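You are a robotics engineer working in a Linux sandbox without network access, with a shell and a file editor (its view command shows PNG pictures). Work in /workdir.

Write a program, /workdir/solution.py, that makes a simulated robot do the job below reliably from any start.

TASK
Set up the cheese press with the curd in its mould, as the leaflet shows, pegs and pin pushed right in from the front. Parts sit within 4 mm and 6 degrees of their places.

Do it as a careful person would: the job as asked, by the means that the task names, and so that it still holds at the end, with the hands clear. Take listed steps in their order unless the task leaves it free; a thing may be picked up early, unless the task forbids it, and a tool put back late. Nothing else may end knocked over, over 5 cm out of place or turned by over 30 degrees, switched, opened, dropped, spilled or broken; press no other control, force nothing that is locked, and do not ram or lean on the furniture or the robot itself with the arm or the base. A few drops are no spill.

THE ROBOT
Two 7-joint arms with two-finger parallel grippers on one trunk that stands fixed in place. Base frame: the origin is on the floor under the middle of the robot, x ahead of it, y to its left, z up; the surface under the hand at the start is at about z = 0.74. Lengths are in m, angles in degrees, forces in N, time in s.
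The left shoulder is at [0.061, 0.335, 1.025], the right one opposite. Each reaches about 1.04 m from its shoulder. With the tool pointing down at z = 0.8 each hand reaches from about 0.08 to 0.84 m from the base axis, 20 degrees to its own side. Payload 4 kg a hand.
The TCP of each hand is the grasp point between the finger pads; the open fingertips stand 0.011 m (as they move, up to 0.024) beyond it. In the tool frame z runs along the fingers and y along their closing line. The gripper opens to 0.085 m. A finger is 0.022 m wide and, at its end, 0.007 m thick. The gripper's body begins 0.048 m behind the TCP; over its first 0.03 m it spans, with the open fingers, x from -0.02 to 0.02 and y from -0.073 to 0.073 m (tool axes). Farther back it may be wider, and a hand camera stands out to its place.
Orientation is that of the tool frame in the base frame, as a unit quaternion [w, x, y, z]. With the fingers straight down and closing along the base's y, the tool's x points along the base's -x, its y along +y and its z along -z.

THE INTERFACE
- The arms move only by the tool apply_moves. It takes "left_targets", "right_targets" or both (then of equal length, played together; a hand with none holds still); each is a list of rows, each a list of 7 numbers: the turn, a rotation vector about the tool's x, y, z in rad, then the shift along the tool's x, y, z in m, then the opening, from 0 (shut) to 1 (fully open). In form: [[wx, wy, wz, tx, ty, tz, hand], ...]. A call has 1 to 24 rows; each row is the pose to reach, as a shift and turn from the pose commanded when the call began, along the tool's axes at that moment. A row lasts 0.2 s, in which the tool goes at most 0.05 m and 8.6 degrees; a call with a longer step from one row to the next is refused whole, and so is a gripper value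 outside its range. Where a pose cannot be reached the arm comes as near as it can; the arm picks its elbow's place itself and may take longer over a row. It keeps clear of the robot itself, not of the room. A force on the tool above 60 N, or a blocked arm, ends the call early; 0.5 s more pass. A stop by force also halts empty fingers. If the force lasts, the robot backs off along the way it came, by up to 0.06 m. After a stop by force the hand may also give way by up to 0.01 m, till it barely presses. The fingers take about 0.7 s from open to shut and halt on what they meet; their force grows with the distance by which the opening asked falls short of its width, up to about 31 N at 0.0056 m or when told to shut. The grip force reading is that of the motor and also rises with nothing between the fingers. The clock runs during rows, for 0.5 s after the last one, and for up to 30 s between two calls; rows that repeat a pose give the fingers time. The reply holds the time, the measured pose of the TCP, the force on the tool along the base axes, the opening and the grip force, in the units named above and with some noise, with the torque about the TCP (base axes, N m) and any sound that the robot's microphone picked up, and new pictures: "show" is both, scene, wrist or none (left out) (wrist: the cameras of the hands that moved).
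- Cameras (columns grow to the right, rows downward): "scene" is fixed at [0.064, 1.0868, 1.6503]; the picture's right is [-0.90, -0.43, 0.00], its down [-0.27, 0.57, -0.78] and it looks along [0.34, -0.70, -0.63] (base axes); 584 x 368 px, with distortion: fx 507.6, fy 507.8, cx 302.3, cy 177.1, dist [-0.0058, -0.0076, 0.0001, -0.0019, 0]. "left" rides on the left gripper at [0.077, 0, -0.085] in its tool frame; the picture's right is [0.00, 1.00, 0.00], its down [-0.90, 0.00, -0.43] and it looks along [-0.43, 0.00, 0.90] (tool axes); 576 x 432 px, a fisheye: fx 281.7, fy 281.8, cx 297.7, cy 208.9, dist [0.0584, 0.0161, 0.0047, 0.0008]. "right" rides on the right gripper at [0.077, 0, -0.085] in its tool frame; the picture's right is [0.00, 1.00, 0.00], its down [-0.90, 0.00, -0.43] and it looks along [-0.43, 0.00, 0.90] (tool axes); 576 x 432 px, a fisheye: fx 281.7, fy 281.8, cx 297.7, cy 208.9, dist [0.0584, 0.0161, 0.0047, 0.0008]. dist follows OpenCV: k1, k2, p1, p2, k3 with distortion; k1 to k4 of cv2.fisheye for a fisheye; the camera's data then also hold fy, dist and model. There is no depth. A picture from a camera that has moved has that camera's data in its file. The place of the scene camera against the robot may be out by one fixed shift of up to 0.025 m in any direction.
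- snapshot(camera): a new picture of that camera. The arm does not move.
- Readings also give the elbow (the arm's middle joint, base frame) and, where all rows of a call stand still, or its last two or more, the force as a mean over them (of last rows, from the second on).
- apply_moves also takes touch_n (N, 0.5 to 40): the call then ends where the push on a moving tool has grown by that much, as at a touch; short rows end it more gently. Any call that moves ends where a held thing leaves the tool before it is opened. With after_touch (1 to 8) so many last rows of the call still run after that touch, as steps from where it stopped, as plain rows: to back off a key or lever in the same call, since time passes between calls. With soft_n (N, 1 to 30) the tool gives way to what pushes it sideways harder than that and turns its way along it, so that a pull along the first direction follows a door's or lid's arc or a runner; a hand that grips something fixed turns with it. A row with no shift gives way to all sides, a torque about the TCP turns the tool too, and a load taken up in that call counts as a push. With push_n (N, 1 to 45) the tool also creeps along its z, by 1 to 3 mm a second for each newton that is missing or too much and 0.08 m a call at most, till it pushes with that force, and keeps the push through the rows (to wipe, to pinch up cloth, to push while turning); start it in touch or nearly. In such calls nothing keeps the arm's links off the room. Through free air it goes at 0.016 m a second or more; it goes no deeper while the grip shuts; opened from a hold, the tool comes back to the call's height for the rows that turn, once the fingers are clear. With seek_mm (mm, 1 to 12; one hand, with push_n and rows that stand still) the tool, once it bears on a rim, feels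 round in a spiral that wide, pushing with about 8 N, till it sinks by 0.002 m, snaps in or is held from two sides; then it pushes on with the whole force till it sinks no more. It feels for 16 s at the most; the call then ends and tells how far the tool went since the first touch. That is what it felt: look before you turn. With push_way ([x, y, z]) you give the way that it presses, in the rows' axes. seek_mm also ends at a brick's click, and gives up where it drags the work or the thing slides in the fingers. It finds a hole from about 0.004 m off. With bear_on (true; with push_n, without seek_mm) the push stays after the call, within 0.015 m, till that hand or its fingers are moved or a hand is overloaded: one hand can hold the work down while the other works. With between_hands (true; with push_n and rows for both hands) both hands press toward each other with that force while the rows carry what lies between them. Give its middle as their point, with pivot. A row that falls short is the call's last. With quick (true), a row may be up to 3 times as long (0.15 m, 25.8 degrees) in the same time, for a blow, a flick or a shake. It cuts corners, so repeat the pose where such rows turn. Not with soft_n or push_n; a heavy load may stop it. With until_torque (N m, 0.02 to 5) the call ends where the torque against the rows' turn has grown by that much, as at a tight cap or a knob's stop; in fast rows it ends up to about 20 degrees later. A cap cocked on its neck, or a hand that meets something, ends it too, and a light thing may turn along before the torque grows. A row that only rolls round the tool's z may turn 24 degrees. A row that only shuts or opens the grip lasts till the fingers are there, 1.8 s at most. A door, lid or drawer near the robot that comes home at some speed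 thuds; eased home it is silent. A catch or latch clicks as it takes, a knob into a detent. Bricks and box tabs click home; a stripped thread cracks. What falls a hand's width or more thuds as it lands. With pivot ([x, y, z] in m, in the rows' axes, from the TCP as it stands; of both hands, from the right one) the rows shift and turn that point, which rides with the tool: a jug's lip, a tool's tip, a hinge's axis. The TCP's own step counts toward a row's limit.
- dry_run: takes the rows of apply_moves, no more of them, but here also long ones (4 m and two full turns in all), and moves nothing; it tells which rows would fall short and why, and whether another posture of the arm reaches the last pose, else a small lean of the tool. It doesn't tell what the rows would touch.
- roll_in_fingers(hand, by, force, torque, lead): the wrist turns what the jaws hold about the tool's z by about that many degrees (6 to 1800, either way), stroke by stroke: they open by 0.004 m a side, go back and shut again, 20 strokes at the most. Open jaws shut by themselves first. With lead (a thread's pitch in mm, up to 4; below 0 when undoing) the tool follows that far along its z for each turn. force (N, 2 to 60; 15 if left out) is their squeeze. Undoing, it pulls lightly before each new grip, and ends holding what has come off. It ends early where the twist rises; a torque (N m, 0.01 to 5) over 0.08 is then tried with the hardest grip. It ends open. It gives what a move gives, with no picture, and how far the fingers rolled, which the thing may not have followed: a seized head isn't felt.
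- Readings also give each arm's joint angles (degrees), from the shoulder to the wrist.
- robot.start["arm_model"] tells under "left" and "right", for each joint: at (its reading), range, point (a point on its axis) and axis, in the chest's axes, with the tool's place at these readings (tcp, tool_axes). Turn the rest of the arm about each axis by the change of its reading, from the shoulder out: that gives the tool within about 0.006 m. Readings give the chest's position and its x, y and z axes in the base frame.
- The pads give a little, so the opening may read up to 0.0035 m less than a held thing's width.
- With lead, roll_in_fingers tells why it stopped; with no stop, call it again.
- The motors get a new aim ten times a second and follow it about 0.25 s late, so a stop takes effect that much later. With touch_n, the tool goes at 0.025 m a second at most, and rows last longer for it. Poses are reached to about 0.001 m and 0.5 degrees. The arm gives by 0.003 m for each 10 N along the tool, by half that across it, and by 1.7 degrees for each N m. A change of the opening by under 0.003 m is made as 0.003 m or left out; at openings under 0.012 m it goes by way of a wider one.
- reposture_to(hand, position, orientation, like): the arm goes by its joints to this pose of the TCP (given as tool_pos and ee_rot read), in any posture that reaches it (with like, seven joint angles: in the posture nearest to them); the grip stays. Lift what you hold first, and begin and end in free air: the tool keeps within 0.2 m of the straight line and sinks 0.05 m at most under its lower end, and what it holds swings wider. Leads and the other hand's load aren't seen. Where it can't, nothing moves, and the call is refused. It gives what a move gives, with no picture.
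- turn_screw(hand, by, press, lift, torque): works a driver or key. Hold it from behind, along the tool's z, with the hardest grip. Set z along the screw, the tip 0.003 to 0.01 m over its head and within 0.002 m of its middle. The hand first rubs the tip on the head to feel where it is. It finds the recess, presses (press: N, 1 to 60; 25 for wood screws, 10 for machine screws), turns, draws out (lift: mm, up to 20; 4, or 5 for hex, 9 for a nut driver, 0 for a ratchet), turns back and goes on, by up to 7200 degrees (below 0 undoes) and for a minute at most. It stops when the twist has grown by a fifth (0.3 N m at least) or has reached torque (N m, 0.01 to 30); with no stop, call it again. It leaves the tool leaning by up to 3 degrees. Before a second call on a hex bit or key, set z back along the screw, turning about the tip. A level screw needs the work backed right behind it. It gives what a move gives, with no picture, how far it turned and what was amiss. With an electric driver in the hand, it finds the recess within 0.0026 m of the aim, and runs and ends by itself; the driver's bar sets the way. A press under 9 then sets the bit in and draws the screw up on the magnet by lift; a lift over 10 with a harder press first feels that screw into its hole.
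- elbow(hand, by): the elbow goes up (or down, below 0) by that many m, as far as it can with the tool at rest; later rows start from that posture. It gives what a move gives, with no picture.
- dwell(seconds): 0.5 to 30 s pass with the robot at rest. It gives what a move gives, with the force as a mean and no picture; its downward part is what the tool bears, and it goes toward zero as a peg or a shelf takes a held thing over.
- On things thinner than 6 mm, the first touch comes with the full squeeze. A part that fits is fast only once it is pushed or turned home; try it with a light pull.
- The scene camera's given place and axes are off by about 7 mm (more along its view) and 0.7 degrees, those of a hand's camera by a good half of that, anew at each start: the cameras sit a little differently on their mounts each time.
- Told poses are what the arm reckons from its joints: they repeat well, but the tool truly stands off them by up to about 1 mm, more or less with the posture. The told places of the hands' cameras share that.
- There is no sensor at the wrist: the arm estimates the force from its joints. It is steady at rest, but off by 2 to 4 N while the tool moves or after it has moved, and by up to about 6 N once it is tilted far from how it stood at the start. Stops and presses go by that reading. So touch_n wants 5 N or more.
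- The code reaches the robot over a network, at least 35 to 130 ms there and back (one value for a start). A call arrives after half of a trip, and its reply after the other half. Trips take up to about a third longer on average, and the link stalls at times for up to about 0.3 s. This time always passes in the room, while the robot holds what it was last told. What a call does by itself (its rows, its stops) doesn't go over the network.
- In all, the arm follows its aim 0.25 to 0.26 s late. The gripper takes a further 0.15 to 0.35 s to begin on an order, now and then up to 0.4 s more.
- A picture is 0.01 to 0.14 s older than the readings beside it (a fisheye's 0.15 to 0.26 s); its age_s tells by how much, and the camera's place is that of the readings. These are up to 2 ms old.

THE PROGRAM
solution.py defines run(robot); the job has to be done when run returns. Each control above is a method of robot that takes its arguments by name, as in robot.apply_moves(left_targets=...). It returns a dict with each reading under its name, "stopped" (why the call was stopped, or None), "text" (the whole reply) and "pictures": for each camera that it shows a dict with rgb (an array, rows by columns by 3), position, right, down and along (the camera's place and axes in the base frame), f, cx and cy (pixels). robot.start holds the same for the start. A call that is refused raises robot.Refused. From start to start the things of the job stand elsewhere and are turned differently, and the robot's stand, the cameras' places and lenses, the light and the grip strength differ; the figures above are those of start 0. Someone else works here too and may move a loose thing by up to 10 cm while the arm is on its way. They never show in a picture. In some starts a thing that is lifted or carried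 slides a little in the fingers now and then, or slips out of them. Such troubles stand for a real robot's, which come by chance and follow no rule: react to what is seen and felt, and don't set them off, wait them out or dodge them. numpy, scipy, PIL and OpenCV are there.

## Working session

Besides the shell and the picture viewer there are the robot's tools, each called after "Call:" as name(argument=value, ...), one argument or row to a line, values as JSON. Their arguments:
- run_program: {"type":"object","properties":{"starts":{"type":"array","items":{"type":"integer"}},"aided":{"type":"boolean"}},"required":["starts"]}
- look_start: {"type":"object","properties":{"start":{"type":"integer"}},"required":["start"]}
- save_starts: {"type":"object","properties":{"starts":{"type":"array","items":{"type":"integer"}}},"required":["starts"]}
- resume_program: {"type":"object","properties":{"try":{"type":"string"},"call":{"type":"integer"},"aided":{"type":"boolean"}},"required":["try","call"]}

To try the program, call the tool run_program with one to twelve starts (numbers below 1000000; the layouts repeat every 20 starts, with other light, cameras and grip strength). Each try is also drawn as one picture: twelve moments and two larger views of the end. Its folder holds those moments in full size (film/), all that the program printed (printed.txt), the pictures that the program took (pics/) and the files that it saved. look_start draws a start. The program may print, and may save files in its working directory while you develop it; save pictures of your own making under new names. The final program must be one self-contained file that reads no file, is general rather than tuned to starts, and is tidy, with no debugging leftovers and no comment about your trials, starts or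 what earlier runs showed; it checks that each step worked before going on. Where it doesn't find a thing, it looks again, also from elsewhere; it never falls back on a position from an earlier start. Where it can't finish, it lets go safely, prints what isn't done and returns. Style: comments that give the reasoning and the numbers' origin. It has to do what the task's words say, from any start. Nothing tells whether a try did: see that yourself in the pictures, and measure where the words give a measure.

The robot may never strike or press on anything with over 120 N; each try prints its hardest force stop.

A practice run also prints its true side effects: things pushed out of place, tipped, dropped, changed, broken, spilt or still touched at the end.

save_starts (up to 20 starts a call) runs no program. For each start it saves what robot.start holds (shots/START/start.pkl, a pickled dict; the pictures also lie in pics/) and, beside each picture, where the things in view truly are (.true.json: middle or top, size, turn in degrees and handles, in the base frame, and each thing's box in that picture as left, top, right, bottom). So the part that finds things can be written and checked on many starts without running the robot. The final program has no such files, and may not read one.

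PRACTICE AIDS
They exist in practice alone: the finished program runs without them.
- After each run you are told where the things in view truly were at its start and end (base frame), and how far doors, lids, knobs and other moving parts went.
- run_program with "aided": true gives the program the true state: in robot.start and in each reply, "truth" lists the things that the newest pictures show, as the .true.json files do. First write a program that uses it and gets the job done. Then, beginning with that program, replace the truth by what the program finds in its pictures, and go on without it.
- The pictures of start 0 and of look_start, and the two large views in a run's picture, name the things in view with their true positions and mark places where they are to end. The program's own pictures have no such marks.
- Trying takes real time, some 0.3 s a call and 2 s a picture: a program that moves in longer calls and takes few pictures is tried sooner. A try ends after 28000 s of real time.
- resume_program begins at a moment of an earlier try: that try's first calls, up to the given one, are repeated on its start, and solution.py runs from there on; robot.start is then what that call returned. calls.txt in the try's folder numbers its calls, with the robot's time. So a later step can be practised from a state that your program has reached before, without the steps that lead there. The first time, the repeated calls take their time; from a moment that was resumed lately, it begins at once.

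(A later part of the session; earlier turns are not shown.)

```bash
cd /workdir && ls && wc -l src/* && cat src/a_geom.py src/b_parts.py
```

```text
base0.py
build.py
bundle.py
dev.py
ed.py
fit1.py
fit2.py
fit3.py
fit4.py
fit5.py
fit6.py
hooks
lg.py
mkresume.py
montage.py
off.py
pics
runs
sheet.py
shots
solution.py
src
start0
tmp
  267 src/a_geom.py
  249 src/b_parts.py
  254 src/c_sight.py
   96 src/d_find.py
  153 src/e_arm.py
  188 src/f_bench.py
  181 src/g_plan.py
  324 src/h_skill.py
    9 src/i_run.py
 1721 total
import itertools
from contextlib import suppress
from functools import cached_property, lru_cache

import cv2
import numpy as np
from scipy.spatial import cKDTree
from scipy.spatial.transform import Rotation

MM = 0.001
HANDS = ("left", "right")
UP = np.array([0.0, 0.0, 1.0])
TABLE_Z = 0.74


# ---------------------------------------------------------------- poses (4 x 4 matrices)

def shift(x=0.0, y=0.0, z=0.0):
    T = np.eye(4)
    T[:3, 3] = x, y, z
    return T


def at(x=0.0, y=0.0, z=0.0):
    """A shift in mm."""
    return shift(x * MM, y * MM, z * MM)


def moved(T, vector):
    return shift(*vector) @ T


def spin(vector):
    T = np.eye(4)
    T[:3, :3] = cv2.Rodrigues(np.array(vector, float))[0]
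    return T


def turn(axis, degrees):
    return spin(np.radians(degrees) * np.eye(3)["xyz".index(axis)])


def inv(T):
    out = np.eye(4)
    out[:3, :3] = T[:3, :3].T
    out[:3, 3] = -T[:3, :3].T @ T[:3, 3]
    return out


def carry(T, points):
    return np.asarray(points, float) @ T[:3, :3].T + T[:3, 3]


def twist(T):
    """Shift and rotation vector of a pose, as six numbers."""
    return np.r_[T[:3, 3], Rotation.from_matrix(T[:3, :3]).as_rotvec()]


def untwist(six):
    return shift(*six[:3]) @ spin(six[3:])


def gap(A, B):
    """Distance (m) and angle (degrees) between two poses."""
    six = twist(inv(A) @ B)
    return length(six[:3]), np.degrees(length(six[3:]))


def heading(vector):
    return np.degrees(np.arctan2(vector[1], vector[0]))


def dot(a, b):
    return np.einsum("...i,...i", a, b)


def length(v):
    return np.sqrt(dot(v, v))


def angle_between(a, b):
    return np.degrees(np.arccos(np.clip(dot(unit(a), unit(b)), -1, 1)))


def unit(v):
    return v / np.maximum(length(v), 1e-12)[..., None]


def within(points, low, high):
    return np.logical_and.reduce([(points[..., k] > low[k]) & (points[..., k] < high[k]) for k in range(len(low))])


# ---------------------------------------------------------------- solids, given in mm

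class Box:
    """A block with edges rounded by `bevel`; `T` turns it out of the part's axes."""

    def __init__(self, x, y, z, foot=True, bevel=0.0, T=np.eye(4)):
        self.lo, self.hi = np.sort(np.array([x, y, z], float), axis=1).T * MM
        self.foot, self.bevel, self.T, self.back = foot, bevel * MM, T, inv(T)
        self.corners = carry(T, list(itertools.product(*zip(self.lo, self.hi))))

    @cached_property
    def edges(self):
        """Edge samples, their tangents, and the normals of the two faces that meet there."""
        found, axes = [], np.eye(3)
        for along in range(3):
            a, b = (along + 1) % 3, (along + 2) % 3
            for s, t in itertools.product((-1, 1), repeat=2):
                middle = (self.lo + self.hi + (s * axes[a] + t * axes[b]) * (self.hi - self.lo)) / 2
                half = axes[along] * (self.hi - self.lo) / 2
                # Where wood stands on wood, the crease shows only as a soft shadow.
                if self.foot or middle[2] > self.lo[2] + 0.1 * MM:
                    points, tangents = segment(middle - half, middle + half)
                    found.append((points, tangents, 0 * points + s * axes[a], 0 * points + t * axes[b]))
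        return [np.vstack(column) for column in zip(*found)]

    def outline(self, eye):
        points, tangents, one, two = self.edges
        # A rounded edge shows where the line of sight grazes it, or else at its middle.
        a, b = [((carry(self.back, eye) - points) * normal).sum(axis=1, keepdims=True) for normal in (one, two)]
        outward = unit(np.where(a * b < 0, abs(b) * one + abs(a) * two, one + two))
        return carry(self.T, points + self.bevel * (outward - one - two)), tangents @ self.T[:3, :3].T

    def skin(self, spacing):
        ticks = [np.linspace(a, b, int((b - a) / spacing) + 2) for a, b in zip(self.lo, self.hi)]
        points = np.stack(np.meshgrid(*ticks), axis=-1).reshape(-1, 3)
        return carry(self.T, points[((points == self.lo) | (points == self.hi)).any(axis=1)])

    def hit(self, eye, rays):
        """The share of each ray after which it enters the solid; inf where it misses."""
        eye, rays = carry(self.back, eye), self.back[:3, :3] @ rays.T + 1e-12
        inset = 0.3 * self.bevel                       # keeps the corners inside the rounding
        a, b = (self.lo + inset - eye)[:, None] / rays, (self.hi - inset - eye)[:, None] / rays
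        near, far = np.minimum(a, b).max(axis=0), np.maximum(a, b).min(axis=0)
        return np.where((near < far) & (far > 0), near, np.inf)

    def distance(self, points):
        points = carry(self.back, points)
        return length(np.maximum(np.maximum(self.lo - points, points - self.hi), 0))


class Lathe:
    """A turned solid. A profile point is (radius, height), plus 0 if no edge shows there."""

    def __init__(self, profile, at=(0, 0, 0), axis="z", squash=1.0):
        aligned = {"x": turn("y", 90), "y": turn("x", -90), "z": np.eye(4)}[axis]
        self.T = shift(*np.array(at) * MM) @ aligned @ np.diag([1, squash, 1, 1])
        self.back = np.linalg.inv(self.T)
        self.profile = np.array([p[:2] for p in profile], float) * MM
        self.rims = [circle(p[0] * MM, p[1] * MM) for p in profile if p[0] > 0 and len(p) == 2]
        self.corners = carry(self.T, np.vstack([circle(r, z, 16)[0] for r, z in self.profile]))

    def outline(self, eye):
        eye = carry(self.back, eye)
        found = list(self.rims)
        for (r0, z0), (r1, z1) in zip(self.profile, self.profile[1:]):
            if z1 - z0 > 2.5 * MM:                     # an outer wall: add its two grazing lines
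                cosine = (r0 + (r1 - r0) / (z1 - z0) * (eye[2] - z0)) / max(np.hypot(*eye[:2]), 1e-9)
                for side in (-1, 1) if abs(cosine) < 1 else ():
                    a = np.arctan2(eye[1], eye[0]) + side * np.arccos(cosine)
                    out = np.array([np.cos(a), np.sin(a), 0])
                    found.append(segment(out * r0 + UP * z0, out * r1 + UP * z1))
        points, tangents = joined(found)
        return carry(self.T, points), tangents @ self.T[:3, :3].T

    def skin(self, spacing):
        rings = [circle(r, z, int(2 * np.pi * r / spacing) + 1)[0]
                 for a, b in zip(self.profile, self.profile[1:])
                 for r, z in np.linspace(a, b, int(length(b - a) / spacing) + 2)]
        return carry(self.T, np.vstack(rings))

    def hit(self, eye, rays):
        o, d = carry(self.back, eye), rays @ self.back[:3, :3].T
        best = np.full(len(d), np.inf)
        with np.errstate(all="ignore"):
            for (r0, z0), (r1, z1) in zip(self.profile, self.profile[1:]):
                if abs(z1 - z0) < 1e-6:
                    t = (z0 - o[2]) / d[:, 2]
                    r = np.hypot(o[0] + t * d[:, 0], o[1] + t * d[:, 1])
                    best = np.where((t > 0) & (t < best) & ((r - r0) * (r - r1) < 0), t, best)
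                    continue
                slope = (r1 - r0) / (z1 - z0)
                r = r0 + slope * (o[2] - z0)
                a = d[:, 0] ** 2 + d[:, 1] ** 2 - (slope * d[:, 2]) ** 2
                b = o[0] * d[:, 0] + o[1] * d[:, 1] - r * slope * d[:, 2]
                root = np.sqrt(b * b - a * (o[0] ** 2 + o[1] ** 2 - r * r))
                for t in ((-b - root) / a, (-b + root) / a):
                    z = o[2] + t * d[:, 2]
                    best = np.where((t > 0) & (t < best) & ((z - z0) * (z - z1) < 0), t, best)
        return best

    def distance(self, points):
        q = carry(self.back, points)
        q = np.c_[np.hypot(q[:, 0], q[:, 1]), q[:, 2]][:, None]
        a, b = self.profile[:-1], self.profile[1:]
        share = np.clip(((q - a) * (b - a)).sum(-1) / np.maximum(((b - a) ** 2).sum(-1), 1e-12), 0, 1)
        nearest = length(q - a - share[..., None] * (b - a)).min(axis=1)
        with np.errstate(all="ignore"):
            r = a[:, 0] + (q[..., 1] - a[:, 1]) * (b - a)[:, 0] / (b - a)[:, 1]
        crossings = (((a[:, 1] > q[..., 1]) != (b[:, 1] > q[..., 1])) & (r > q[..., 0])).sum(axis=1)
        return np.where(crossings % 2, 0, nearest)


def joined(edges):
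    """Several runs of edge samples (points, tangents) as one."""
    return tuple(np.vstack([np.zeros((0, 3))] + [edge[k] for edge in edges]) for k in (0, 1))


def segment(a, b):
    """Edge samples: about one per 2 mm on short edges, sparser on long ones, none in the corners."""
    n = int(min(length(b - a) / (2 * MM), 2.5 * np.sqrt(length(b - a) / MM)))
    share = (np.arange(n)[:, None] + 1) / (n + 1)
    return a + share * (b - a), np.tile(unit(b - a), (n, 1))


def circle(radius, z, n=None):
    a = np.linspace(0, 2 * np.pi, n or int(np.clip(radius / MM * 2.5, 16, 72)), endpoint=False)
    return (np.c_[radius * np.cos(a), radius * np.sin(a), z + 0 * a],
            np.c_[-np.sin(a), np.cos(a), 0 * a])


def round_hole(radius, at, axis="z"):
    """The rim of a hole, as an edge drawn on a solid's face."""
    return Lathe([(radius, 0)], at, axis).outline(np.zeros(3))


def square_hole(half, at):
    corners = (np.array([(1, 1, 0), (-1, 1, 0), (-1, -1, 0), (1, -1, 0)]) * half + at) * MM
    return joined([segment(corners[k - 1], corners[k]) for k in range(4)])


class Shape:
    """Solids, plus edges that are only drawn on their faces."""

    def __init__(self, solids, marks=()):
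        self.solids, self.marks = solids, list(marks)
        self.corners = np.vstack([s.corners for s in solids])
        self.lo, self.hi = self.corners.min(axis=0), self.corners.max(axis=0)
        self.middle = (self.lo + self.hi) / 2
        self.radius = length(self.corners - self.middle).max() + MM

    @cached_property
    def skin(self):
        return np.vstack([s.skin(max(4 * MM, self.radius / 45)) for s in self.solids])

    def outline(self, eye):
        return joined([s.outline(eye) for s in self.solids] + self.marks)

    def hit(self, eye, rays):
        near = length(self.middle - eye) ** 2 - (unit(rays) @ (self.middle - eye)) ** 2 < self.radius ** 2
        share = np.full(len(rays), np.inf)
        if near.any():
            rays = rays[near]
            share[near] = np.min([s.hit(eye, rays) for s in self.solids], axis=0)
        return share

    def hides(self, eye, points):
        rays = points - eye
        return self.hit(eye, rays) < 1 - 0.6 * MM / length(rays)

    def distances(self, points, limit):
        """The distance of each point from the shape, up to `limit`."""
        near, result = within(points, self.lo - limit, self.hi + limit), np.full(len(points), limit)
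        if near.any():
            result[near] = np.min([s.distance(points[near]) for s in self.solids], axis=0).clip(0, limit)
        return result


# ---------------------------------------------------------------- the hand

DOWN = turn("y", 180)                          # fingers straight down, camera toward the robot
MOUNT = shift(0.077, 0, -0.085) @ turn("y", -25.5) @ turn("z", 90)    # the camera in the tool frame
OPEN = 85.0                                    # mm
PAD = 11.0                                     # half a finger's width, mm


def tip_reach(width):
    """How far the fingertips stand beyond the TCP (mm): they swing on links of 57.5 mm."""
    return 10.8 + np.sqrt(57.5 ** 2 - (37 - (OPEN - width) / 2) ** 2) - 44


def link(start, end, half_width, half_thickness):
    """A bar of the finger linkage between two points (y, z) of the tool frame."""
    dy, dz = np.subtract(end, start)
    T = shift(0, *np.array(start) * MM) @ turn("x", np.degrees(np.arctan2(dz, dy)))
    return Box((-half_width, half_width), (-3, np.hypot(dy, dz) + 3), (-half_thickness, half_thickness), T=T)


@lru_cache(maxsize=None)
def hand_shapes(width, grown=0.0):
    """The fingertips and the rest of the hand at an opening (mm), as measured in pictures of
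    one hand taken by the other. A `grown` hand is the one that its own camera sees."""
    y, tip, g = width / 2, tip_reach(width), grown
    knuckle = np.interp(width, (0, OPEN), (55, 62)), np.interp(width, (0, OPEN), (-62, -88))
    tips, rest = [], [Box((-19 - g, 19 + g), (-20, 20), (-100, -47 + g)),         # palm
                      Box((-19, 19), (-40, 40), (-100, -65))]
    if not grown:
        rest += [Lathe([(0, -360), (52, -360), (52, -260), (39, -150), (38, -97), (0, -97)]),    # wrist
                 Box((-55, -30), (-19, 19), (-121, -80)),                         # cable housing
                 Box((35, 81), (-47, 47), (-160, -134)),                          # the arm's sensor head
                 Box((38, 99), (-16, 16), (-122, -80))]                           # camera and bracket
    for s in (-1, 1):
        tips += [Box((-PAD - g, PAD + g), (s * (y - g / 2), s * (y + 7 + g)), (tip - 38, tip + g)),
                 Box((-8 - g, 8 + g), (s * (y + 6), s * (y + 11.5 + g)), (tip - 38, tip - 7 + g))]
        rest += [Box((-14 - g, 14 + g), (s * (y + 2 - g), s * (y + 32 + g)), (tip - 52, tip - 37 + g)),
                 link((s * (y + 25), tip - 46), (s * knuckle[0], knuckle[1]), 14 + g, 7 + g),
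                 link((s * knuckle[0], knuckle[1]), (s * 30, -84), 14, 7),
                 link((s * (y + 8), tip - 45), (s * 13, -76), 19.5 + g, 6.5 + g)]
    return Shape(tips), Shape(rest)


# The open finger pads: a target for the camera that is fixed in the tool frame.
PADS = Shape([Box((-10.9, 10.9), (s * 42.57, s * 49.15), (-26.3, 10.9)) for s in (-1, 1)])


class Grasp:
    """The hand's pose in a part's frame (or in `base`), closing along its y.

    The point (x, z) lies on the pads' middle line, `depth` from their tips (all in mm). With
    `lean` the wrist moves toward -x; the camera is on the -x side, or with `flip` on the +x side."""

    def __init__(self, width, x, z, lean=0, flip=False, depth=0, base=np.eye(4), cost=0.0):
        self.T = base @ at(x, 0, z) @ turn("y", -lean) @ turn("z", 180 * flip) @ DOWN @ at(z=depth - tip_reach(width))
        self.width, self.cost = width, cost


def top_grasp(width, x, z, lean=0, flip=False, base=np.eye(4), cost=0.0):
    """A grasp from above, with the fingertips' lowest corners at the height z."""
    return Grasp(width, x, z + PAD * abs(np.sin(np.radians(lean))), lean, flip, 0, base, cost + abs(lean) / 25)


def round_grasps(width, z):
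    """Across an upright round part. A leaning pad is moved on, so that its low corner stays near the part."""
    return [top_grasp(width, 5 if lean else 0, z, lean, flip)
            for lean, flip in ((0, False), (18, False), (18, True), (35, True))]


def slanted_grasps(width, z, depth, leans=(45, 135), x=0):
    """Grasps that serve both while a part stands and while it lies, to turn it from one to the other."""
    return [Grasp(width, x, z, lean, flip, depth, cost=2.5) for lean in leans for flip in (False, True)]


# ---------------------------------------------------------------- the press and its parts
# All sizes are in mm and were measured by fitting these shapes to close-up pictures.
# In the frame's axes x runs to the right (seen from the front), y to the back and z up
# from the table, with the origin under the middle of the base.

MID_X, MID_Y = -55.05, 32.65                   # the middle of the platform
POSTS = MID_X - 75, MID_X + 75                 # the tall post and the short one
BASE_Z, PLATFORM_Z, SHOULDER_Z, PEG_Z, PIN_Z = 18.8, 52.6, 159.5, 179.7, 221.9
SPIKE_X = 270.0                                # from the lever's pivot to the spike for the weights


def frame_shape():
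    solids = [Box((-164.8, 164.8), (-97.35, 97.35), (0, BASE_Z), True, 1.6),
              Box((MID_X - 57.7, MID_X + 57.7), (MID_Y - 58, MID_Y + 58), (BASE_Z, PLATFORM_Z), False, 0.5),
              Lathe([(28.75, BASE_Z, 0), (28.75, 24.7), (23.4, 24.7), (23.4, BASE_Z, 0)], (MID_X, -59.1, 0))]
    marks, cleat = [], ((PLATFORM_Z, 58.1), False, 0.75)
    for s, x, top, holes in ((-1, POSTS[0], 236, (PEG_Z, PIN_Z)), (1, POSTS[1], 208.7, (PEG_Z,))):
        # A post, its tenon, and the flat of the tenon's chamfered top.
        for half_x, half_y, z, bevel in ((13.15, 17, (BASE_Z, SHOULDER_Z), 2.4), (7, 7, (SHOULDER_Z, top - 4.4), 0.3),
                                         (4.1, 4.1, (top - 0.5, top), 0)):
            solids.append(Box((x - half_x, x + half_x), (MID_Y - half_y, MID_Y + half_y), z, False, bevel))
        solids.append(Box((MID_X + s * 50.35, MID_X + s * 57.2), (MID_Y - 30.15, MID_Y + 30.15), *cleat))
        for t in (-1, 1):
            solids.append(Box((MID_X + s * 20.5, MID_X + s * 44.55), (MID_Y + t * 50.35, MID_Y + t * 57.2), *cleat))
            marks += [round_hole(3.4, (x, MID_Y + t * 7, z), "y") for z in holes]
    return Shape(solids, marks)


def pot_shape(foot, rim, bore, height, floor, floor_z):
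    return Shape([Lathe([(0, 0), (foot, 0), (rim, height), (bore, height), (floor, floor_z), (0, floor_z)])])


def pan_shape():
    out, inner, wall = 48.8, 45.9, (3.2, 16)
    solids = [Box((-out, out), (-out, out), (0, 3.2)), Box((-out, out), (inner, out), wall, False)]
    for s in (-1, 1):
        solids += [Box((s * inner, s * out), (-out, out), wall, False),
                   Box((s * 6.8, s * out), (-out, -inner), wall, False),
                   Box((s * 6.8, s * 8.7), (-77.4, -out), (0, 8.8))]            # the spout's cheeks
        solids += [Lathe([(3, 3.2), (1.5, 9, 0), (0, 9)], (s * 29.2, t * 29.2, 0)) for t in (-1, 1)]
    return Shape(solids)


def curd_shape(width=53.2):
    """The curd is soft: the fingers flatten all of it to their opening."""
    return Shape([Lathe([(0, 0), (24, 0, 0), (26.6, 4.5), (26.6, 28, 0), (25.7, 32), (0, 33.5)], squash=width / 53.2)])


def peg_shape(head, half, bevel, radius, length):
    """Along x, with the origin where the shaft leaves the head."""
    return Shape([Box((-head, 0), (-half, half), (-half, half), True, bevel),
                  Lathe([(radius, 0, 0), (radius, length - 3.2, 0), (1.1, length), (0, length)], axis="x")])


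def lever_shape():
    """Along x, with the origin under the pivot."""
    solids = [Box((16.1, 292), (-7.55, 7.55), (0, 19.3), True, 0.3),
              Lathe([(0, 19.3), (14.9, 19.3), (14.9, 22.2), (3.2, 22.2, 0), (3.2, 60, 0), (1.5, 63.3), (0, 63.3)],
                    (SPIKE_X, 0, 0))]
    solids += [Box((-12.9, 40), (s * 7.55, s * 13.6), (0, 19.3), True, 0.3) for s in (-1, 1)]
    return Shape(solids, [round_hole(3.5, (0, y, 10), "y") for y in (-13.6, -7.55, 7.55, 13.6)])


def weight_shape(radius, height):
    return Shape([Lathe([(4.1, 0, 0), (radius, 0), (radius, height), (4.1, height), (4.1, 0, 0)])])


class Kind:
    """What is known of a part beforehand.

    `seat` is its pose in the frame of the part it goes `on`; it gets there along `way` (in its
    own axes) from `travel` mm off. `alike` lists the turns that leave it the same, `rests` the ways
    in which it can lie on the table, the usual one first. At its seat the fingertips have to stay
    `rim` mm behind its origin. It is pushed up to `push` mm past its seat, to be sure that it is home.
    A part that fits tightly has a `backing`: a face of the press, so many mm on, to squeeze it against."""

    def __init__(self, name, shape, colour, on=None, seat=None, travel=0, grasps=(), alike=np.eye(4)[None],
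                 rests=(np.eye(4),), way=(0, 0, -1), rim=1.5, push=1.0, backing=0, yaws=(0, 360),
                 play=(0.7, 0.7, 0.3, 0.2, 0.2, 0.5)):
        self.name, self.shape, self.colour, self.on, self.seat = name, shape, colour, on, seat
        self.travel, self.grasps, self.alike, self.way = travel, grasps, alike, np.array(way, float)
        self.rests = [shift(z=-carry(T, shape.corners)[:, 2].min()) @ T for T in rests]
        self.rim, self.push, self.backing, self.yaws, self.play = rim, push, backing, yaws, play
        self.round = alike is ROUND
        self.span = backing - shape.lo[0] / MM         # from the backing to the end of the head, once it is home

    def stands(self, T):
        """Whether a round part has its axis upright, so that its yaw means nothing."""
        return self.round and abs(T[2, 2]) > 0.99


def tipped(*angles):
    return [turn("y", a) for a in angles]


# Colours are ranges of lightness, redness, yellowness and contrast: see View.tints.
ANY, NEUTRAL = (-9, 9), (-0.05, 0.08)
WOOD = (-0.8, 0.6), (0.11, 0.28), (0.16, 0.4), ANY
BRASS = ANY, (0.06, 0.4), (0.38, 9), ANY
YELLOW = ANY, (0.08, 0.4), (0.6, 9), ANY
CREAM = (-0.35, 9), (-0.02, 0.115), (0.14, 0.4), ANY
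TAN = ANY, (0, 0.22), (0.14, 0.7), ANY         # cream in the liner's yellow light
BROWN = (-1.3, -0.22), (0.08, 0.4), (0.02, 0.24), ANY
BLUE = ANY, (-9, 0), (-9, -0.11), ANY
RED = ANY, (0.45, 9), ANY, ANY
GREEN = ANY, (-9, -0.08), (0.07, 9), ANY
BLACK = (-9, -0.45), NEUTRAL, NEUTRAL, ANY
WHITE = (0.1, 9), NEUTRAL, (-0.03, 0.11), (0.04, 9)    # unlike the wall, it has detail
STEEL = ANY, NEUTRAL, NEUTRAL, (0.06, 9)       # as grey as the table: only its edges show

ROUND = np.array([turn("z", a) for a in range(0, 360, 15)])
SQUARE = np.array([turn("x", a) for a in range(0, 360, 90)])
BOTH_WAYS = (False, True)

# The pads stay 2.5 mm behind the head's face, so that the head, not a finger, meets the wood.
PEG_GRASPS = [top_grasp(14, -2.5 - PAD * np.cos(np.radians(lean)), -5, lean, flip, cost=cost)
              for lean, flip, cost in ((0, False, 0.9), (15, False, 0), (30, False, 0),
                                       (30, True, 0.8), (45, True, 0.8), (60, True, 0.8))]
PEG_GRASPS += slanted_grasps(14, 3, 0, [-45], x=-10)
PEG_SHAPE = peg_shape(19.7, 6.92, 1.4, 2.93, 35.8)

# A part that has been dropped may lie on its side, tipped by 90 degrees less its taper, or upside down.
FRAME = Kind("frame", frame_shape(), WOOD)
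CUP = Kind("whey cup", pot_shape(21.8, 25.7, 22.7, 31, 19.5, 3.9), BLUE, "frame", at(MID_X, -59.1, 19.8), 14,
           round_grasps(51.5, 11) + slanted_grasps(50, 17, 8), ROUND, tipped(0, 82.8, 180), rim=6.5)
# Too wide for the jaws, the pan is taken by its back wall, between the two cleats there.
PAN = Kind("drip pan", pan_shape(), STEEL, "frame", at(MID_X, MID_Y, 53.4), 13,
           [top_grasp(3, 0, 5, lean, flip, at(y=47.4)) for lean in (0, -18, 18) for flip in BOTH_WAYS])
MOULD = Kind("mould", pot_shape(34.7, 37.7, 34.2, 50, 31.4, 5), WHITE, "drip pan", at(z=4), 20,
             round_grasps(75.5, 30) + slanted_grasps(74, 25, 8), ROUND, tipped(0, 86.6, 180), rim=14)
# The fingers fit neither between liner and mould nor between curd and liner: they stop above the
# rim, and the part sinks the rest of the way.
LINER = Kind("liner", pot_shape(30.2, 33.9, 30.7, 58, 28.4, 3.5), YELLOW, "mould", at(z=4.3), 53,
             round_grasps(68, 44) + slanted_grasps(66, 29, 8), ROUND, tipped(0, 86.4, 180), rim=47.7)
CURD = Kind("curd", curd_shape(), CREAM, "liner", at(z=4), 64,
            round_grasps(53, 9) + slanted_grasps(53, 19, 10, [45]), ROUND, tipped(0, 90), rim=57)
FOLLOWER = Kind("follower", Shape([Lathe([(0, 0), (27.85, 0), (27.85, 6.5), (13.2, 6.5, 0), (13.2, 33.1),
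                                          (11.1, 33.1), (8.65, 28.7), (0, 28.7)])]), RED, "liner", at(z=38.2), 28,
                round_grasps(26, 16) + slanted_grasps(26, 24, 3, [60]) + slanted_grasps(55.5, 3, 8, [150]),
                ROUND, tipped(0, 118.8, 180), rim=12, push=0.5)
BAR = Kind("guide bar", Shape([Box((-96.7, 96.7), (-16.95, 16.95), (-8, 8))],
                              [hole for z in (-8, 8) for hole in (round_hole(8.65, (0, 0, z)),
                                                                  square_hole(7.6, (-75, 0, z)),
                                                                  square_hole(7.6, (75, 0, z)))]), WOOD,
           "frame", at(MID_X, MID_Y, SHOULDER_Z + 8), 84,
           [top_grasp(34, 0, -5.5, lean) for lean in (0, -18, 18, -35)],
           np.array([turn("z", a) @ turn("x", b) for a in (0, 180) for b in (0, 180)]), rim=-20)
# A peg is home when its head meets the guide bar's front. It begins to bind 22 mm before that.
PEGS = [Kind(name, PEG_SHAPE, BROWN, "frame", at(x, MID_Y - 17.2, PEG_Z) @ turn("z", 90), 34,
             PEG_GRASPS, SQUARE, tipped(0, -90), way=(1, 0, 0), rim=-15, push=-19, backing=34.2)
        for name, x in zip(("left peg", "right peg"), POSTS)]
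# It stands on its head. Taken by the shaft it is laid down, and then taken up by the head.
PLUNGER = Kind("plunger", Shape([Lathe([(0, 0), (6.6, 0), (8, 2.3, 0), (8, 69.4, 0), (14.95, 69.4), (14.95, 82),
                                        (0, 82)])]), WOOD, "guide bar", at(z=-38), 53,
               slanted_grasps(16, 45, 4, (125, 135, 145)) + slanted_grasps(30, 76, 7, (35, 45, 55)),
               ROUND, tipped(180, 84.2))
# Until it is pinned, the lever rests on the plunger and the short post, with its fork 2 mm high.
PINNED = at(POSTS[0], MID_Y, PIN_Z - 10) @ turn("y", 0.7)
LEVER = Kind("lever", lever_shape(), WOOD, "frame", at(POSTS[0], MID_Y, PIN_Z - 8) @ turn("y", 1.9), 30,
             [top_grasp(15, 110, 3, lean, flip, cost=1.5 * flip) for lean in (0, -18, 18, -35) for flip in BOTH_WAYS],
             rim=-20, push=0, play=(1.2, 0.25, 1, 0.3, 0.6, 0.5))
PIN = Kind("pivot pin", peg_shape(20.3, 6.8, 1.0, 3.0, 38.4), BRASS, "lever", at(0, -13.9, 10) @ turn("z", 90), 46,
           PEG_GRASPS, SQUARE, tipped(0, -90), way=(1, 0, 0), rim=-15, push=-24, backing=27.5)
# The weights are let go just above their seats, since a push there would tip the press.
LARGE = Kind("large weight", weight_shape(23.6, 15.5), BLACK, "lever", at(SPIKE_X, 0, 22.3), 48,
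             round_grasps(47.5, 2.5), ROUND, push=-1)
SMALL = Kind("small weight", weight_shape(16.6, 13.5), BRASS, "lever", at(SPIKE_X, 0, 38.3), 32,
             round_grasps(33.5, 2.5), ROUND, push=-1)
STEPS = [CUP, PAN, MOULD, LINER, CURD, FOLLOWER, BAR, *PEGS, PLUNGER, LEVER, PIN, LARGE, SMALL]

# Things that are only in the way. The leaflet, an A3 sheet, faces the robot and leans back by 27 degrees.
SAUCER = Kind("saucer", Shape([Lathe([(0, 0), (30, 0, 0), (42.7, 8.5), (30, 4, 0), (0, 4)])]), GREEN, alike=ROUND)
LEAFLET = Kind("leaflet", Shape([Box((-210, 210), (0, 2), (0, 297), T=turn("x", -27))]), WHITE, yaws=(-130, -45))
```

```bash
cd /workdir && cat src/c_sight.py src/d_find.py
```

```text
# ---------------------------------------------------------------- seeing

class Body:
    """A thing with a pose: in the base frame, or on a parent (the frame, or a hand)."""

    def __init__(self, shape=None, T=np.eye(4), parent=None, kind=None):
        self.shape, self.T, self.parent, self.kind = shape, T, parent, kind

    @property
    def world(self):
        return self.parent.world @ self.T if self.parent else self.T

    def attach(self, parent):
        self.T = inv(parent.world) @ self.world if parent else self.world
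        self.parent = parent

    def chain(self):
        return [self] + (self.parent.chain() if self.parent else [])


COARSE = 4                                     # px


class View:
    """One picture of a hand's fisheye camera."""

    def __init__(self, picture, arm):
        self.rgb = np.asarray(picture["rgb"])
        self.focal, self.centre = np.float32([[picture["f"], picture["fy"]], [picture["cx"], picture["cy"]]])
        self.dist = np.float32(picture["dist"])
        self.hand, self.mount = arm.hand, arm.mount
        self.fingers = [Body(shape, parent=arm.hand) for shape in hand_shapes(round(arm.width), 1.0)]
        # The camera's axes are told with one more digit than the tool's quaternion.
        axes = Rotation.from_matrix(np.c_[picture["right"], picture["down"], picture["along"]]).as_matrix()
        self.tool = arm.hand.T.copy()
        self.tool[:3, :3] = axes @ MOUNT[:3, :3].T
        # Colour counts for more than brightness: shading moves an edge, a change of hue doesn't.
        image = self.rgb.astype(np.float32)
        grey = image.mean(axis=2, keepdims=True)
        self.image = cv2.GaussianBlur(grey + 1.5 * (image - grey), (0, 0), 0.6)

    @cached_property
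    def gradients(self):
        soft = cv2.GaussianBlur(self.image, (0, 0), 1.2)
        return cv2.Sobel(soft, -1, 1, 0) / 8, cv2.Sobel(soft, -1, 0, 1) / 8

    def pose_of(self, body):
        """A body's pose in the camera frame; None stands for the base frame."""
        if body is None:
            return inv(self.tool @ self.mount.T)
        if body is self.hand:
            return inv(self.mount.T)
        return self.pose_of(body.parent) @ body.T

    def bend(self, angle):
        """OpenCV's fisheye law: the radius in the picture for an angle off the axis."""
        (k1, k2, k3, k4), square = self.dist, angle * angle
        return angle * (1 + square * (k1 + square * (k2 + square * (k3 + square * k4))))

    def project(self, points):
        x, y, z = np.moveaxis(points, -1, 0)
        r = np.sqrt(x * x + y * y) + 1e-9
        scale = self.bend(np.arctan2(r, z)) / r
        return np.stack([x * scale * self.focal[0] + self.centre[0], y * scale * self.focal[1] + self.centre[1]], -1)

    @cached_property
    def rays(self):
        """The directions through a coarse grid of pixels, COARSE apart."""
        v, u = np.mgrid[:self.rgb.shape[0]:COARSE, :self.rgb.shape[1]:COARSE] + (COARSE - 1) / 2
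        bent = (np.c_[u.ravel(), v.ravel()] - self.centre) / self.focal
        angles = np.linspace(0, 1.5, 100)
        angle = np.interp(length(bent), self.bend(angles), angles)
        return np.c_[unit(bent) * np.sin(angle)[:, None], np.cos(angle)]

    def open_rays(self, others):
        """Which of the rays meet neither the fingers nor any of `others`."""
        free = self.inside(self.project(self.rays), 0)
        for body in [*self.fingers, *others]:
            T = self.pose_of(body)
            free[free] = np.isinf(body.shape.hit(inv(T)[:3, 3], self.rays[free] @ T[:3, :3]))
        return free

    @cached_property
    def tints(self):
        """Each pixel's lightness, redness and yellowness, as logarithms against the table's grey
        (that takes out the light, the exposure and the colour cast), and the contrast round it."""
        logs = np.log(cv2.GaussianBlur(self.rgb, (0, 0), 0.8).astype(np.float32) + 8)
        camera = inv(self.pose_of(None))
        rays = self.rays @ camera[:3, :3].T
        spots = camera[:3, 3] + rays * (TABLE_Z - camera[2, 3]) / np.minimum(rays[:, 2:], -1e-6)
        on_table = self.open_rays([]) & (abs(spots[:, 0] - 0.6) < 0.33) & (abs(spots[:, 1]) < 0.6)
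        axes = np.float32([[1 / 3, 1, 0], [1 / 3, -1, 1], [1 / 3, 0, -1]])
        tints = logs @ axes
        samples = tints[::COARSE, ::COARSE].reshape(-1, 3)[on_table | (on_table.sum() < 50)]
        samples = samples[::len(samples) // 400 + 1]
        # The table is the commonest colour that is nearly neutral.
        crowd = (length((samples[:, None] - samples) / (0.15, 0.04, 0.04)) < 1).sum(axis=1)
        tints -= samples[(crowd * np.exp(-(samples[:, 1:] ** 2).sum(axis=1) / 0.2 ** 2)).argmax()]
        relief = abs(tints[..., 0] - cv2.GaussianBlur(tints[..., 0], (0, 0), 3))
        return [*cv2.split(tints), cv2.GaussianBlur(relief, (0, 0), 1.5)]

    def likeness(self, colour, where=slice(None)):
        """From 0 to 1 for each pixel: whether its tints lie in the colour's ranges."""
        margins = [np.minimum(tint[where] - low, high - tint[where]) / softness
                   for tint, (low, high), softness in zip(self.tints, colour, (0.15, 0.04, 0.06, 0.04))]
        return np.clip(np.min(margins, axis=0) + 0.5, 0, 1)

    def inside(self, pixels, border=4):
        size = np.array(self.rgb.shape[1::-1])
        in_circle = length((pixels - self.centre) / self.focal) < 1.18
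        return in_circle & within(pixels, (border, border), size - 1 - border)

    def unhidden(self, points, others, fingers=True):
        """Which of the points (camera frame) show in the picture."""
        shown = self.inside(self.project(points)) & (points[:, 2] > 0.02)
        for body in [*others, *self.fingers * fingers]:
            back = inv(self.pose_of(body))
            shown[shown] = ~body.shape.hides(back[:3, 3], carry(back, points[shown]))
        return shown

    def shown(self, body, others):
        """The share of a body that lies in the picture and isn't hidden by anything else."""
        skin = body.shape.skin[::len(body.shape.skin) // 60 + 1]
        return self.unhidden(carry(self.pose_of(body), skin), [b for b in others if b is not body]).mean()

    def edges_of(self, body, others):
        """A body's visible edge samples: camera-frame points, their pixels and their normals."""
        T = self.pose_of(body)
        points, tangents = body.shape.outline(inv(T)[:3, 3])
        points, tangents = carry(T, points), tangents @ T[:3, :3].T
        keep = length(np.cross(unit(points), tangents)) > 0.3    # not seen end-on
        keep[keep] = self.unhidden(points[keep], [body] + [b for b in others if b is not body],
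                                   fingers=body.shape is not PADS)
        points, tangents = points[keep], tangents[keep]
        pixels = self.project(points)
        along = unit(self.project(points + 1e-4 * tangents) - pixels)
        return points, pixels, np.c_[-along[:, 1], along[:, 0]]

    def search(self, pixels, normals, reach):
        """The offset (px) along each normal to the likeliest edge, and that edge's contrast."""
        steps = np.arange(-reach - 1, reach + 1.01, 0.5)
        along = np.c_[-normals[:, 1], normals[:, 0]]
        profile = 0
        for side in (-1.2, 0, 1.2):
            where = (pixels[:, None] + steps[:, None] * normals[:, None] + side * along[:, None]).astype(np.float32)
            profile = profile + cv2.remap(self.image, where, None, cv2.INTER_CUBIC, borderMode=cv2.BORDER_REPLICATE)
        slope = length(profile[:, 2:] - profile[:, :-2]) / (3 * np.sqrt(3))
        middle, steps = slope[:, 1:-1], steps[2:-2]
        peaks = (middle > slope[:, :-2]) & (middle >= slope[:, 2:])
        score = peaks * np.sqrt(middle) * np.exp(-0.5 * (steps / (0.6 * reach)) ** 2)
        i, j = np.arange(len(pixels)), score.argmax(axis=1)
        a, b, c = slope[i, j], slope[i, j + 1], slope[i, j + 2]
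        found = score[i, j] > 0
        offset = steps[j] + 0.25 * (a - c) / np.minimum(a - 2 * b + c, -1e-6)
        return np.where(found, offset, reach), b * found


def spread(x, y, z, about_x=0.0, about_y=0.0, about_z=0.0):
    """How far a pose may be off along (mm) and about (degrees) its own axes."""
    return np.diag(np.r_[np.array([x, y, z]) * MM, np.radians([about_x, about_y, about_z])])


def spread_in(axes, body_pose, doubt):
    """A spread that is given in other axes (the tool's, the table's), for use on a body."""
    R = body_pose[:3, :3].T @ axes[:3, :3]
    return np.kron(np.eye(2), R) @ doubt


def lock_on(views, body, span, others=()):
    """Tries thousands of poses within `span` of the present one and keeps the one with most edge
    under its outline. This gets `fit` past the parallel edges on which it could settle."""
    outlines = [(view, *view.edges_of(body, others)) for view in views]
    chance, best = np.random.default_rng(0), np.zeros((1, 6))
    for share, count in ((1, 4000), (0.2, 1200), (0.05, 400)):
        moves = np.resize(best, (count, 6)) + share * chance.uniform(-1, 1, (count, 6)) @ span.T
        moves = np.vstack([best, moves])
        turns = Rotation.from_rotvec(moves[:, 3:]).as_matrix()
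        scores = np.zeros(len(moves))
        for view, points, _, normals in outlines:
            if len(points):
                T, few = view.pose_of(body), slice(None, None, len(points) // 120 + 1)
                moved = (np.float32(T[:3, :3] @ turns) @ np.float32(carry(inv(T), points[few]).T)
                         + np.float32(carry(T, moves[:, :3]))[..., None])
                pixels = view.project(moved.transpose(0, 2, 1))
                across = sum(cv2.remap(g, pixels, None, cv2.INTER_LINEAR) * n[:, None]
                             for g, n in zip(view.gradients, np.float32(normals[few].T)))
                scores += np.sqrt(np.minimum(length(across), 30)).mean(axis=1) * len(points)
        best = moves[np.argsort(-scores, kind="stable")[:count // 130]]
    body.T = body.T @ untwist(best[0])


def fit(sightings, loose, others=(), reaches=(5, 4, 3, 2, 2), priors=None):
    """Moves the `loose` bodies ({body: spread}) until the models' edges lie on the pictures' edges.

    `sightings` are (view, body) pairs; `others` may hide them. Gauss-Newton steps with a
    shrinking search range (px); a body's starting pose, or its entry in `priors`, is its prior."""
    bodies = list(loose)
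    priors = {b: (priors or {}).get(b, b.T) for b in bodies}
    state = {b: np.linalg.lstsq(loose[b], twist(inv(priors[b]) @ b.T), rcond=1e-6)[0] for b in bodies}
    for reach in reaches:
        H, g = np.eye(6 * len(bodies)), -np.concatenate([state[b] for b in bodies])
        for view, body in sightings:
            points, pixels, normals = view.edges_of(body, others)
            if len(points) < 3:
                continue
            offset, contrast = view.search(pixels, normals, reach)
            pull = np.stack([((view.project(points + 1e-5 * e) - pixels) * normals).sum(axis=1) / 1e-5
                             for e in np.eye(3)], axis=1)
            J = np.zeros((len(points), len(g)))
            for k, b in enumerate(bodies):
                if b is view.mount:
                    J[:, 6 * k:6 * k + 6] = -np.c_[pull, np.cross(points, pull)] @ loose[b]
                elif b in body.chain():
                    T = view.pose_of(b)
                    local = pull @ T[:3, :3]
                    J[:, 6 * k:6 * k + 6] = np.c_[local, np.cross(carry(inv(T), points), local)] @ loose[b]
            # Neighbouring samples share their errors, so each counts as if the picture were 1.3 px
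            # in doubt and the model 0.5 mm.
            doubt = 1.3 ** 2 + (0.5 * MM * length(pull)) ** 2
            weight = np.clip(contrast / 7, 0, 1) ** 2 / (1 + (offset / (0.35 * reach)) ** 2) ** 2 / doubt
            H += J.T @ (J * weight[:, None])
            g += J.T @ (weight * offset)
        step = np.linalg.solve(H, g).reshape(-1, 6)
        for b, change in zip(bodies, step):
            state[b] = state[b] + change
            b.T = priors[b] @ untwist(loose[b] @ state[b])


def support(views, body, others=()):
    """The share of a body's visible edges that the pictures show where the model has them."""
    hits = []
    for view in views:
        _, pixels, normals = view.edges_of(body, others)
        if len(pixels):
            offset, contrast = view.search(pixels, normals, 2)
            hits.append(np.clip(contrast / 6, 0, 1) ** 2 * np.exp(-0.5 * (offset / 0.7) ** 2))
    return np.concatenate(hits).sum() / (sum(map(len, hits)) + 10) if hits else 0.0


def refit(views, body, near, far, others):
    """Fits a body that should lie within the spread `near` of its pose, and returns its support.
    If a pose up to `far` off matches clearly better, the body has moved and gets that one."""
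    sightings, start = [(view, body) for view in views], body.T
    fit(sightings, {body: near}, others, (6, 4, 3, 2, 2))
    stayed, score = body.T, support(views, body, others)
    if far is not None and score < 0.7:
        body.T = start
        lock_on(views, body, far, others)
        fit(sightings, {body: near + far / 5}, others)
        if support(views, body, others) < score + 0.1:
            body.T = stayed
    return support(views, body, others)


# ---------------------------------------------------------------- finding things on the table

TABLE_AREA = np.array([(0.14, -0.78), (1.0, 0.78)])    # corners (x, y) of the area that is searched
SURE = 0.4             # edge support: a true match has 0.5 to 0.9, a chance one stays under 0.35


def guesses(views, kind, rest, others, area, count):
    """Likely poses of a part that lies on the table in a given way.

    The pictures' likeness to its colour is mapped onto level planes, and the part's slices
    at these heights are matched against the maps at every turn."""
    skin = carry(rest, kind.shape.skin)
    middle = np.r_[(skin[:, :2].min(axis=0) + skin[:, :2].max(axis=0)) / 2, 0]
    skin = skin - middle
    cell = np.clip(np.ptp(skin[:, :2], axis=0).min() / 8, 2 * MM, 5 * MM)
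    xs, ys = np.meshgrid(*[np.arange(low, high, cell) for low, high in area.T], indexing="ij")
    masks = [cv2.resize(view.open_rays(others).astype(np.float32).reshape(-1, view.rgb.shape[1] // COARSE),
                        view.rgb.shape[1::-1]) for view in views]
    images = [np.dstack([view.likeness(kind.colour) * mask, mask]) for view, mask in zip(views, masks)]
    levels = (skin[:, 2] + MM) // (36 * MM)
    slices = [skin[levels == level] for level in np.unique(levels)]
    maps = []
    for points in slices:
        plane = np.dstack([xs, ys, np.full(xs.shape, TABLE_Z + points[:, 2].mean())])
        total = sum(cv2.remap(image, view.project(np.float32(carry(view.pose_of(None), plane))), None,
                              cv2.INTER_LINEAR) for view, image in zip(views, images))
        maps.append(total[..., 0] / (total[..., 1] + 0.2))

    half = int(length(skin[:, :2]).max() / cell) + 6
    bins = (np.arange(-half, half + 2) - 0.5) * cell
    peaks = []
    for yaw in [0] if kind.stands(rest) else range(*kind.yaws, 5 if half > 25 else 10):
        score = 0
        for k, (points, likeness) in enumerate(zip(slices, maps)):
            kernel = np.histogram2d(*carry(turn("z", yaw), points)[:, :2].T, bins)[0].astype(np.float32) / len(skin)
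            if k == 0:                                 # round its foot, the colour has to end
                solid = cv2.dilate((kernel > 0).astype(np.float32), np.ones((3, 3)))
                ring = cv2.dilate(solid, np.ones((7, 7))) - solid
                kernel -= 0.7 * kernel.sum() * ring / ring.sum()
            score = score + cv2.filter2D(likeness, -1, kernel, borderType=cv2.BORDER_CONSTANT)
        tops = np.flatnonzero((score == cv2.dilate(score, np.ones((7, 7)))) & (score > 0.04))
        peaks += [(score.flat[i], xs.flat[i], ys.flat[i], yaw) for i in tops[np.argsort(-score.flat[tops])[:count]]]
    kept = []
    for score, x, y, yaw in sorted(peaks, reverse=True):
        if all(np.hypot(x - a, y - b) > 5 * cell or abs((yaw - c + 180) % 360 - 180) > 25 for _, a, b, c in kept):
            kept.append((score, x, y, yaw))
            if len(kept) == count:
                break
    return [shift(x, y, TABLE_Z) @ turn("z", yaw) @ shift(*-middle) @ rest
            for score, x, y, yaw in kept if score > 0.4 * kept[0][0]]


def paint(views, body, others, colour=None):
    """The share of a body's visible surface that has its own colour, or the one given."""
    skin, values = body.shape.skin[::len(body.shape.skin) // 200 + 1], [np.zeros(3)]
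    for view in views:
        points = carry(view.pose_of(body), skin)
        u, v = view.project(points[view.unhidden(points, [body, *others])]).round().astype(int).T
        values.append(view.likeness(colour or body.kind.colour, (v, u)))
    return np.concatenate(values).mean()


def clashes(body, others):
    """Whether a good part of a body lies inside another one, as when one peg is found twice."""
    skin = carry(body.world, body.shape.skin)
    return any((b.shape.distances(carry(inv(b.world), skin), 2 * MM) < MM).mean() > 0.4 for b in others)


def on_table(body, slide, turning, lift=0.0):
    """The spread of a thing that rests on the table (mm, degrees, mm)."""
    turning = 0 if body.kind.stands(body.world) else turning
    return spread_in(np.eye(4), body.world, spread(slide, slide, lift, 0, 0, turning))


def seeing(views, body, others):
    """The nearest few pictures that show a fair part of a body."""
    views = [v for v in views if v.shown(body, others) > 0.3]
    return sorted(views, key=lambda v: length(carry(v.pose_of(body), body.shape.middle)))[:5]


def find(views, kind, others, area=TABLE_AREA, rests=None):
    """The part as a body lying on the table, or None if nothing in the pictures matches it well."""
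    best, best_score, size = None, 0, kind.shape.radius / MM
    for rest in rests or kind.rests[:1]:
        for T in guesses(views, kind, rest, others, area, 3 if kind.round else 6):
            body = Body(kind.shape, T, None, kind)
            seen = seeing(views, body, others)
            lock_on(seen, body, on_table(body, 7 + size / 12, min(25, 1200 / size)), others)
            lift = 3 if kind is CURD else 0.5          # the curd may lie on the saucer
            fit([(v, body) for v in seen], {body: on_table(body, 3, 3, lift)}, others, (4, 3, 2, 2))
            edges, colour = support(seen, body, others), paint(seen, body, others)
            if edges > SURE and colour > 0.25 and edges * colour ** 0.3 > best_score and not clashes(body, others):
                best, best_score = body, edges * colour ** 0.3
    return best
```

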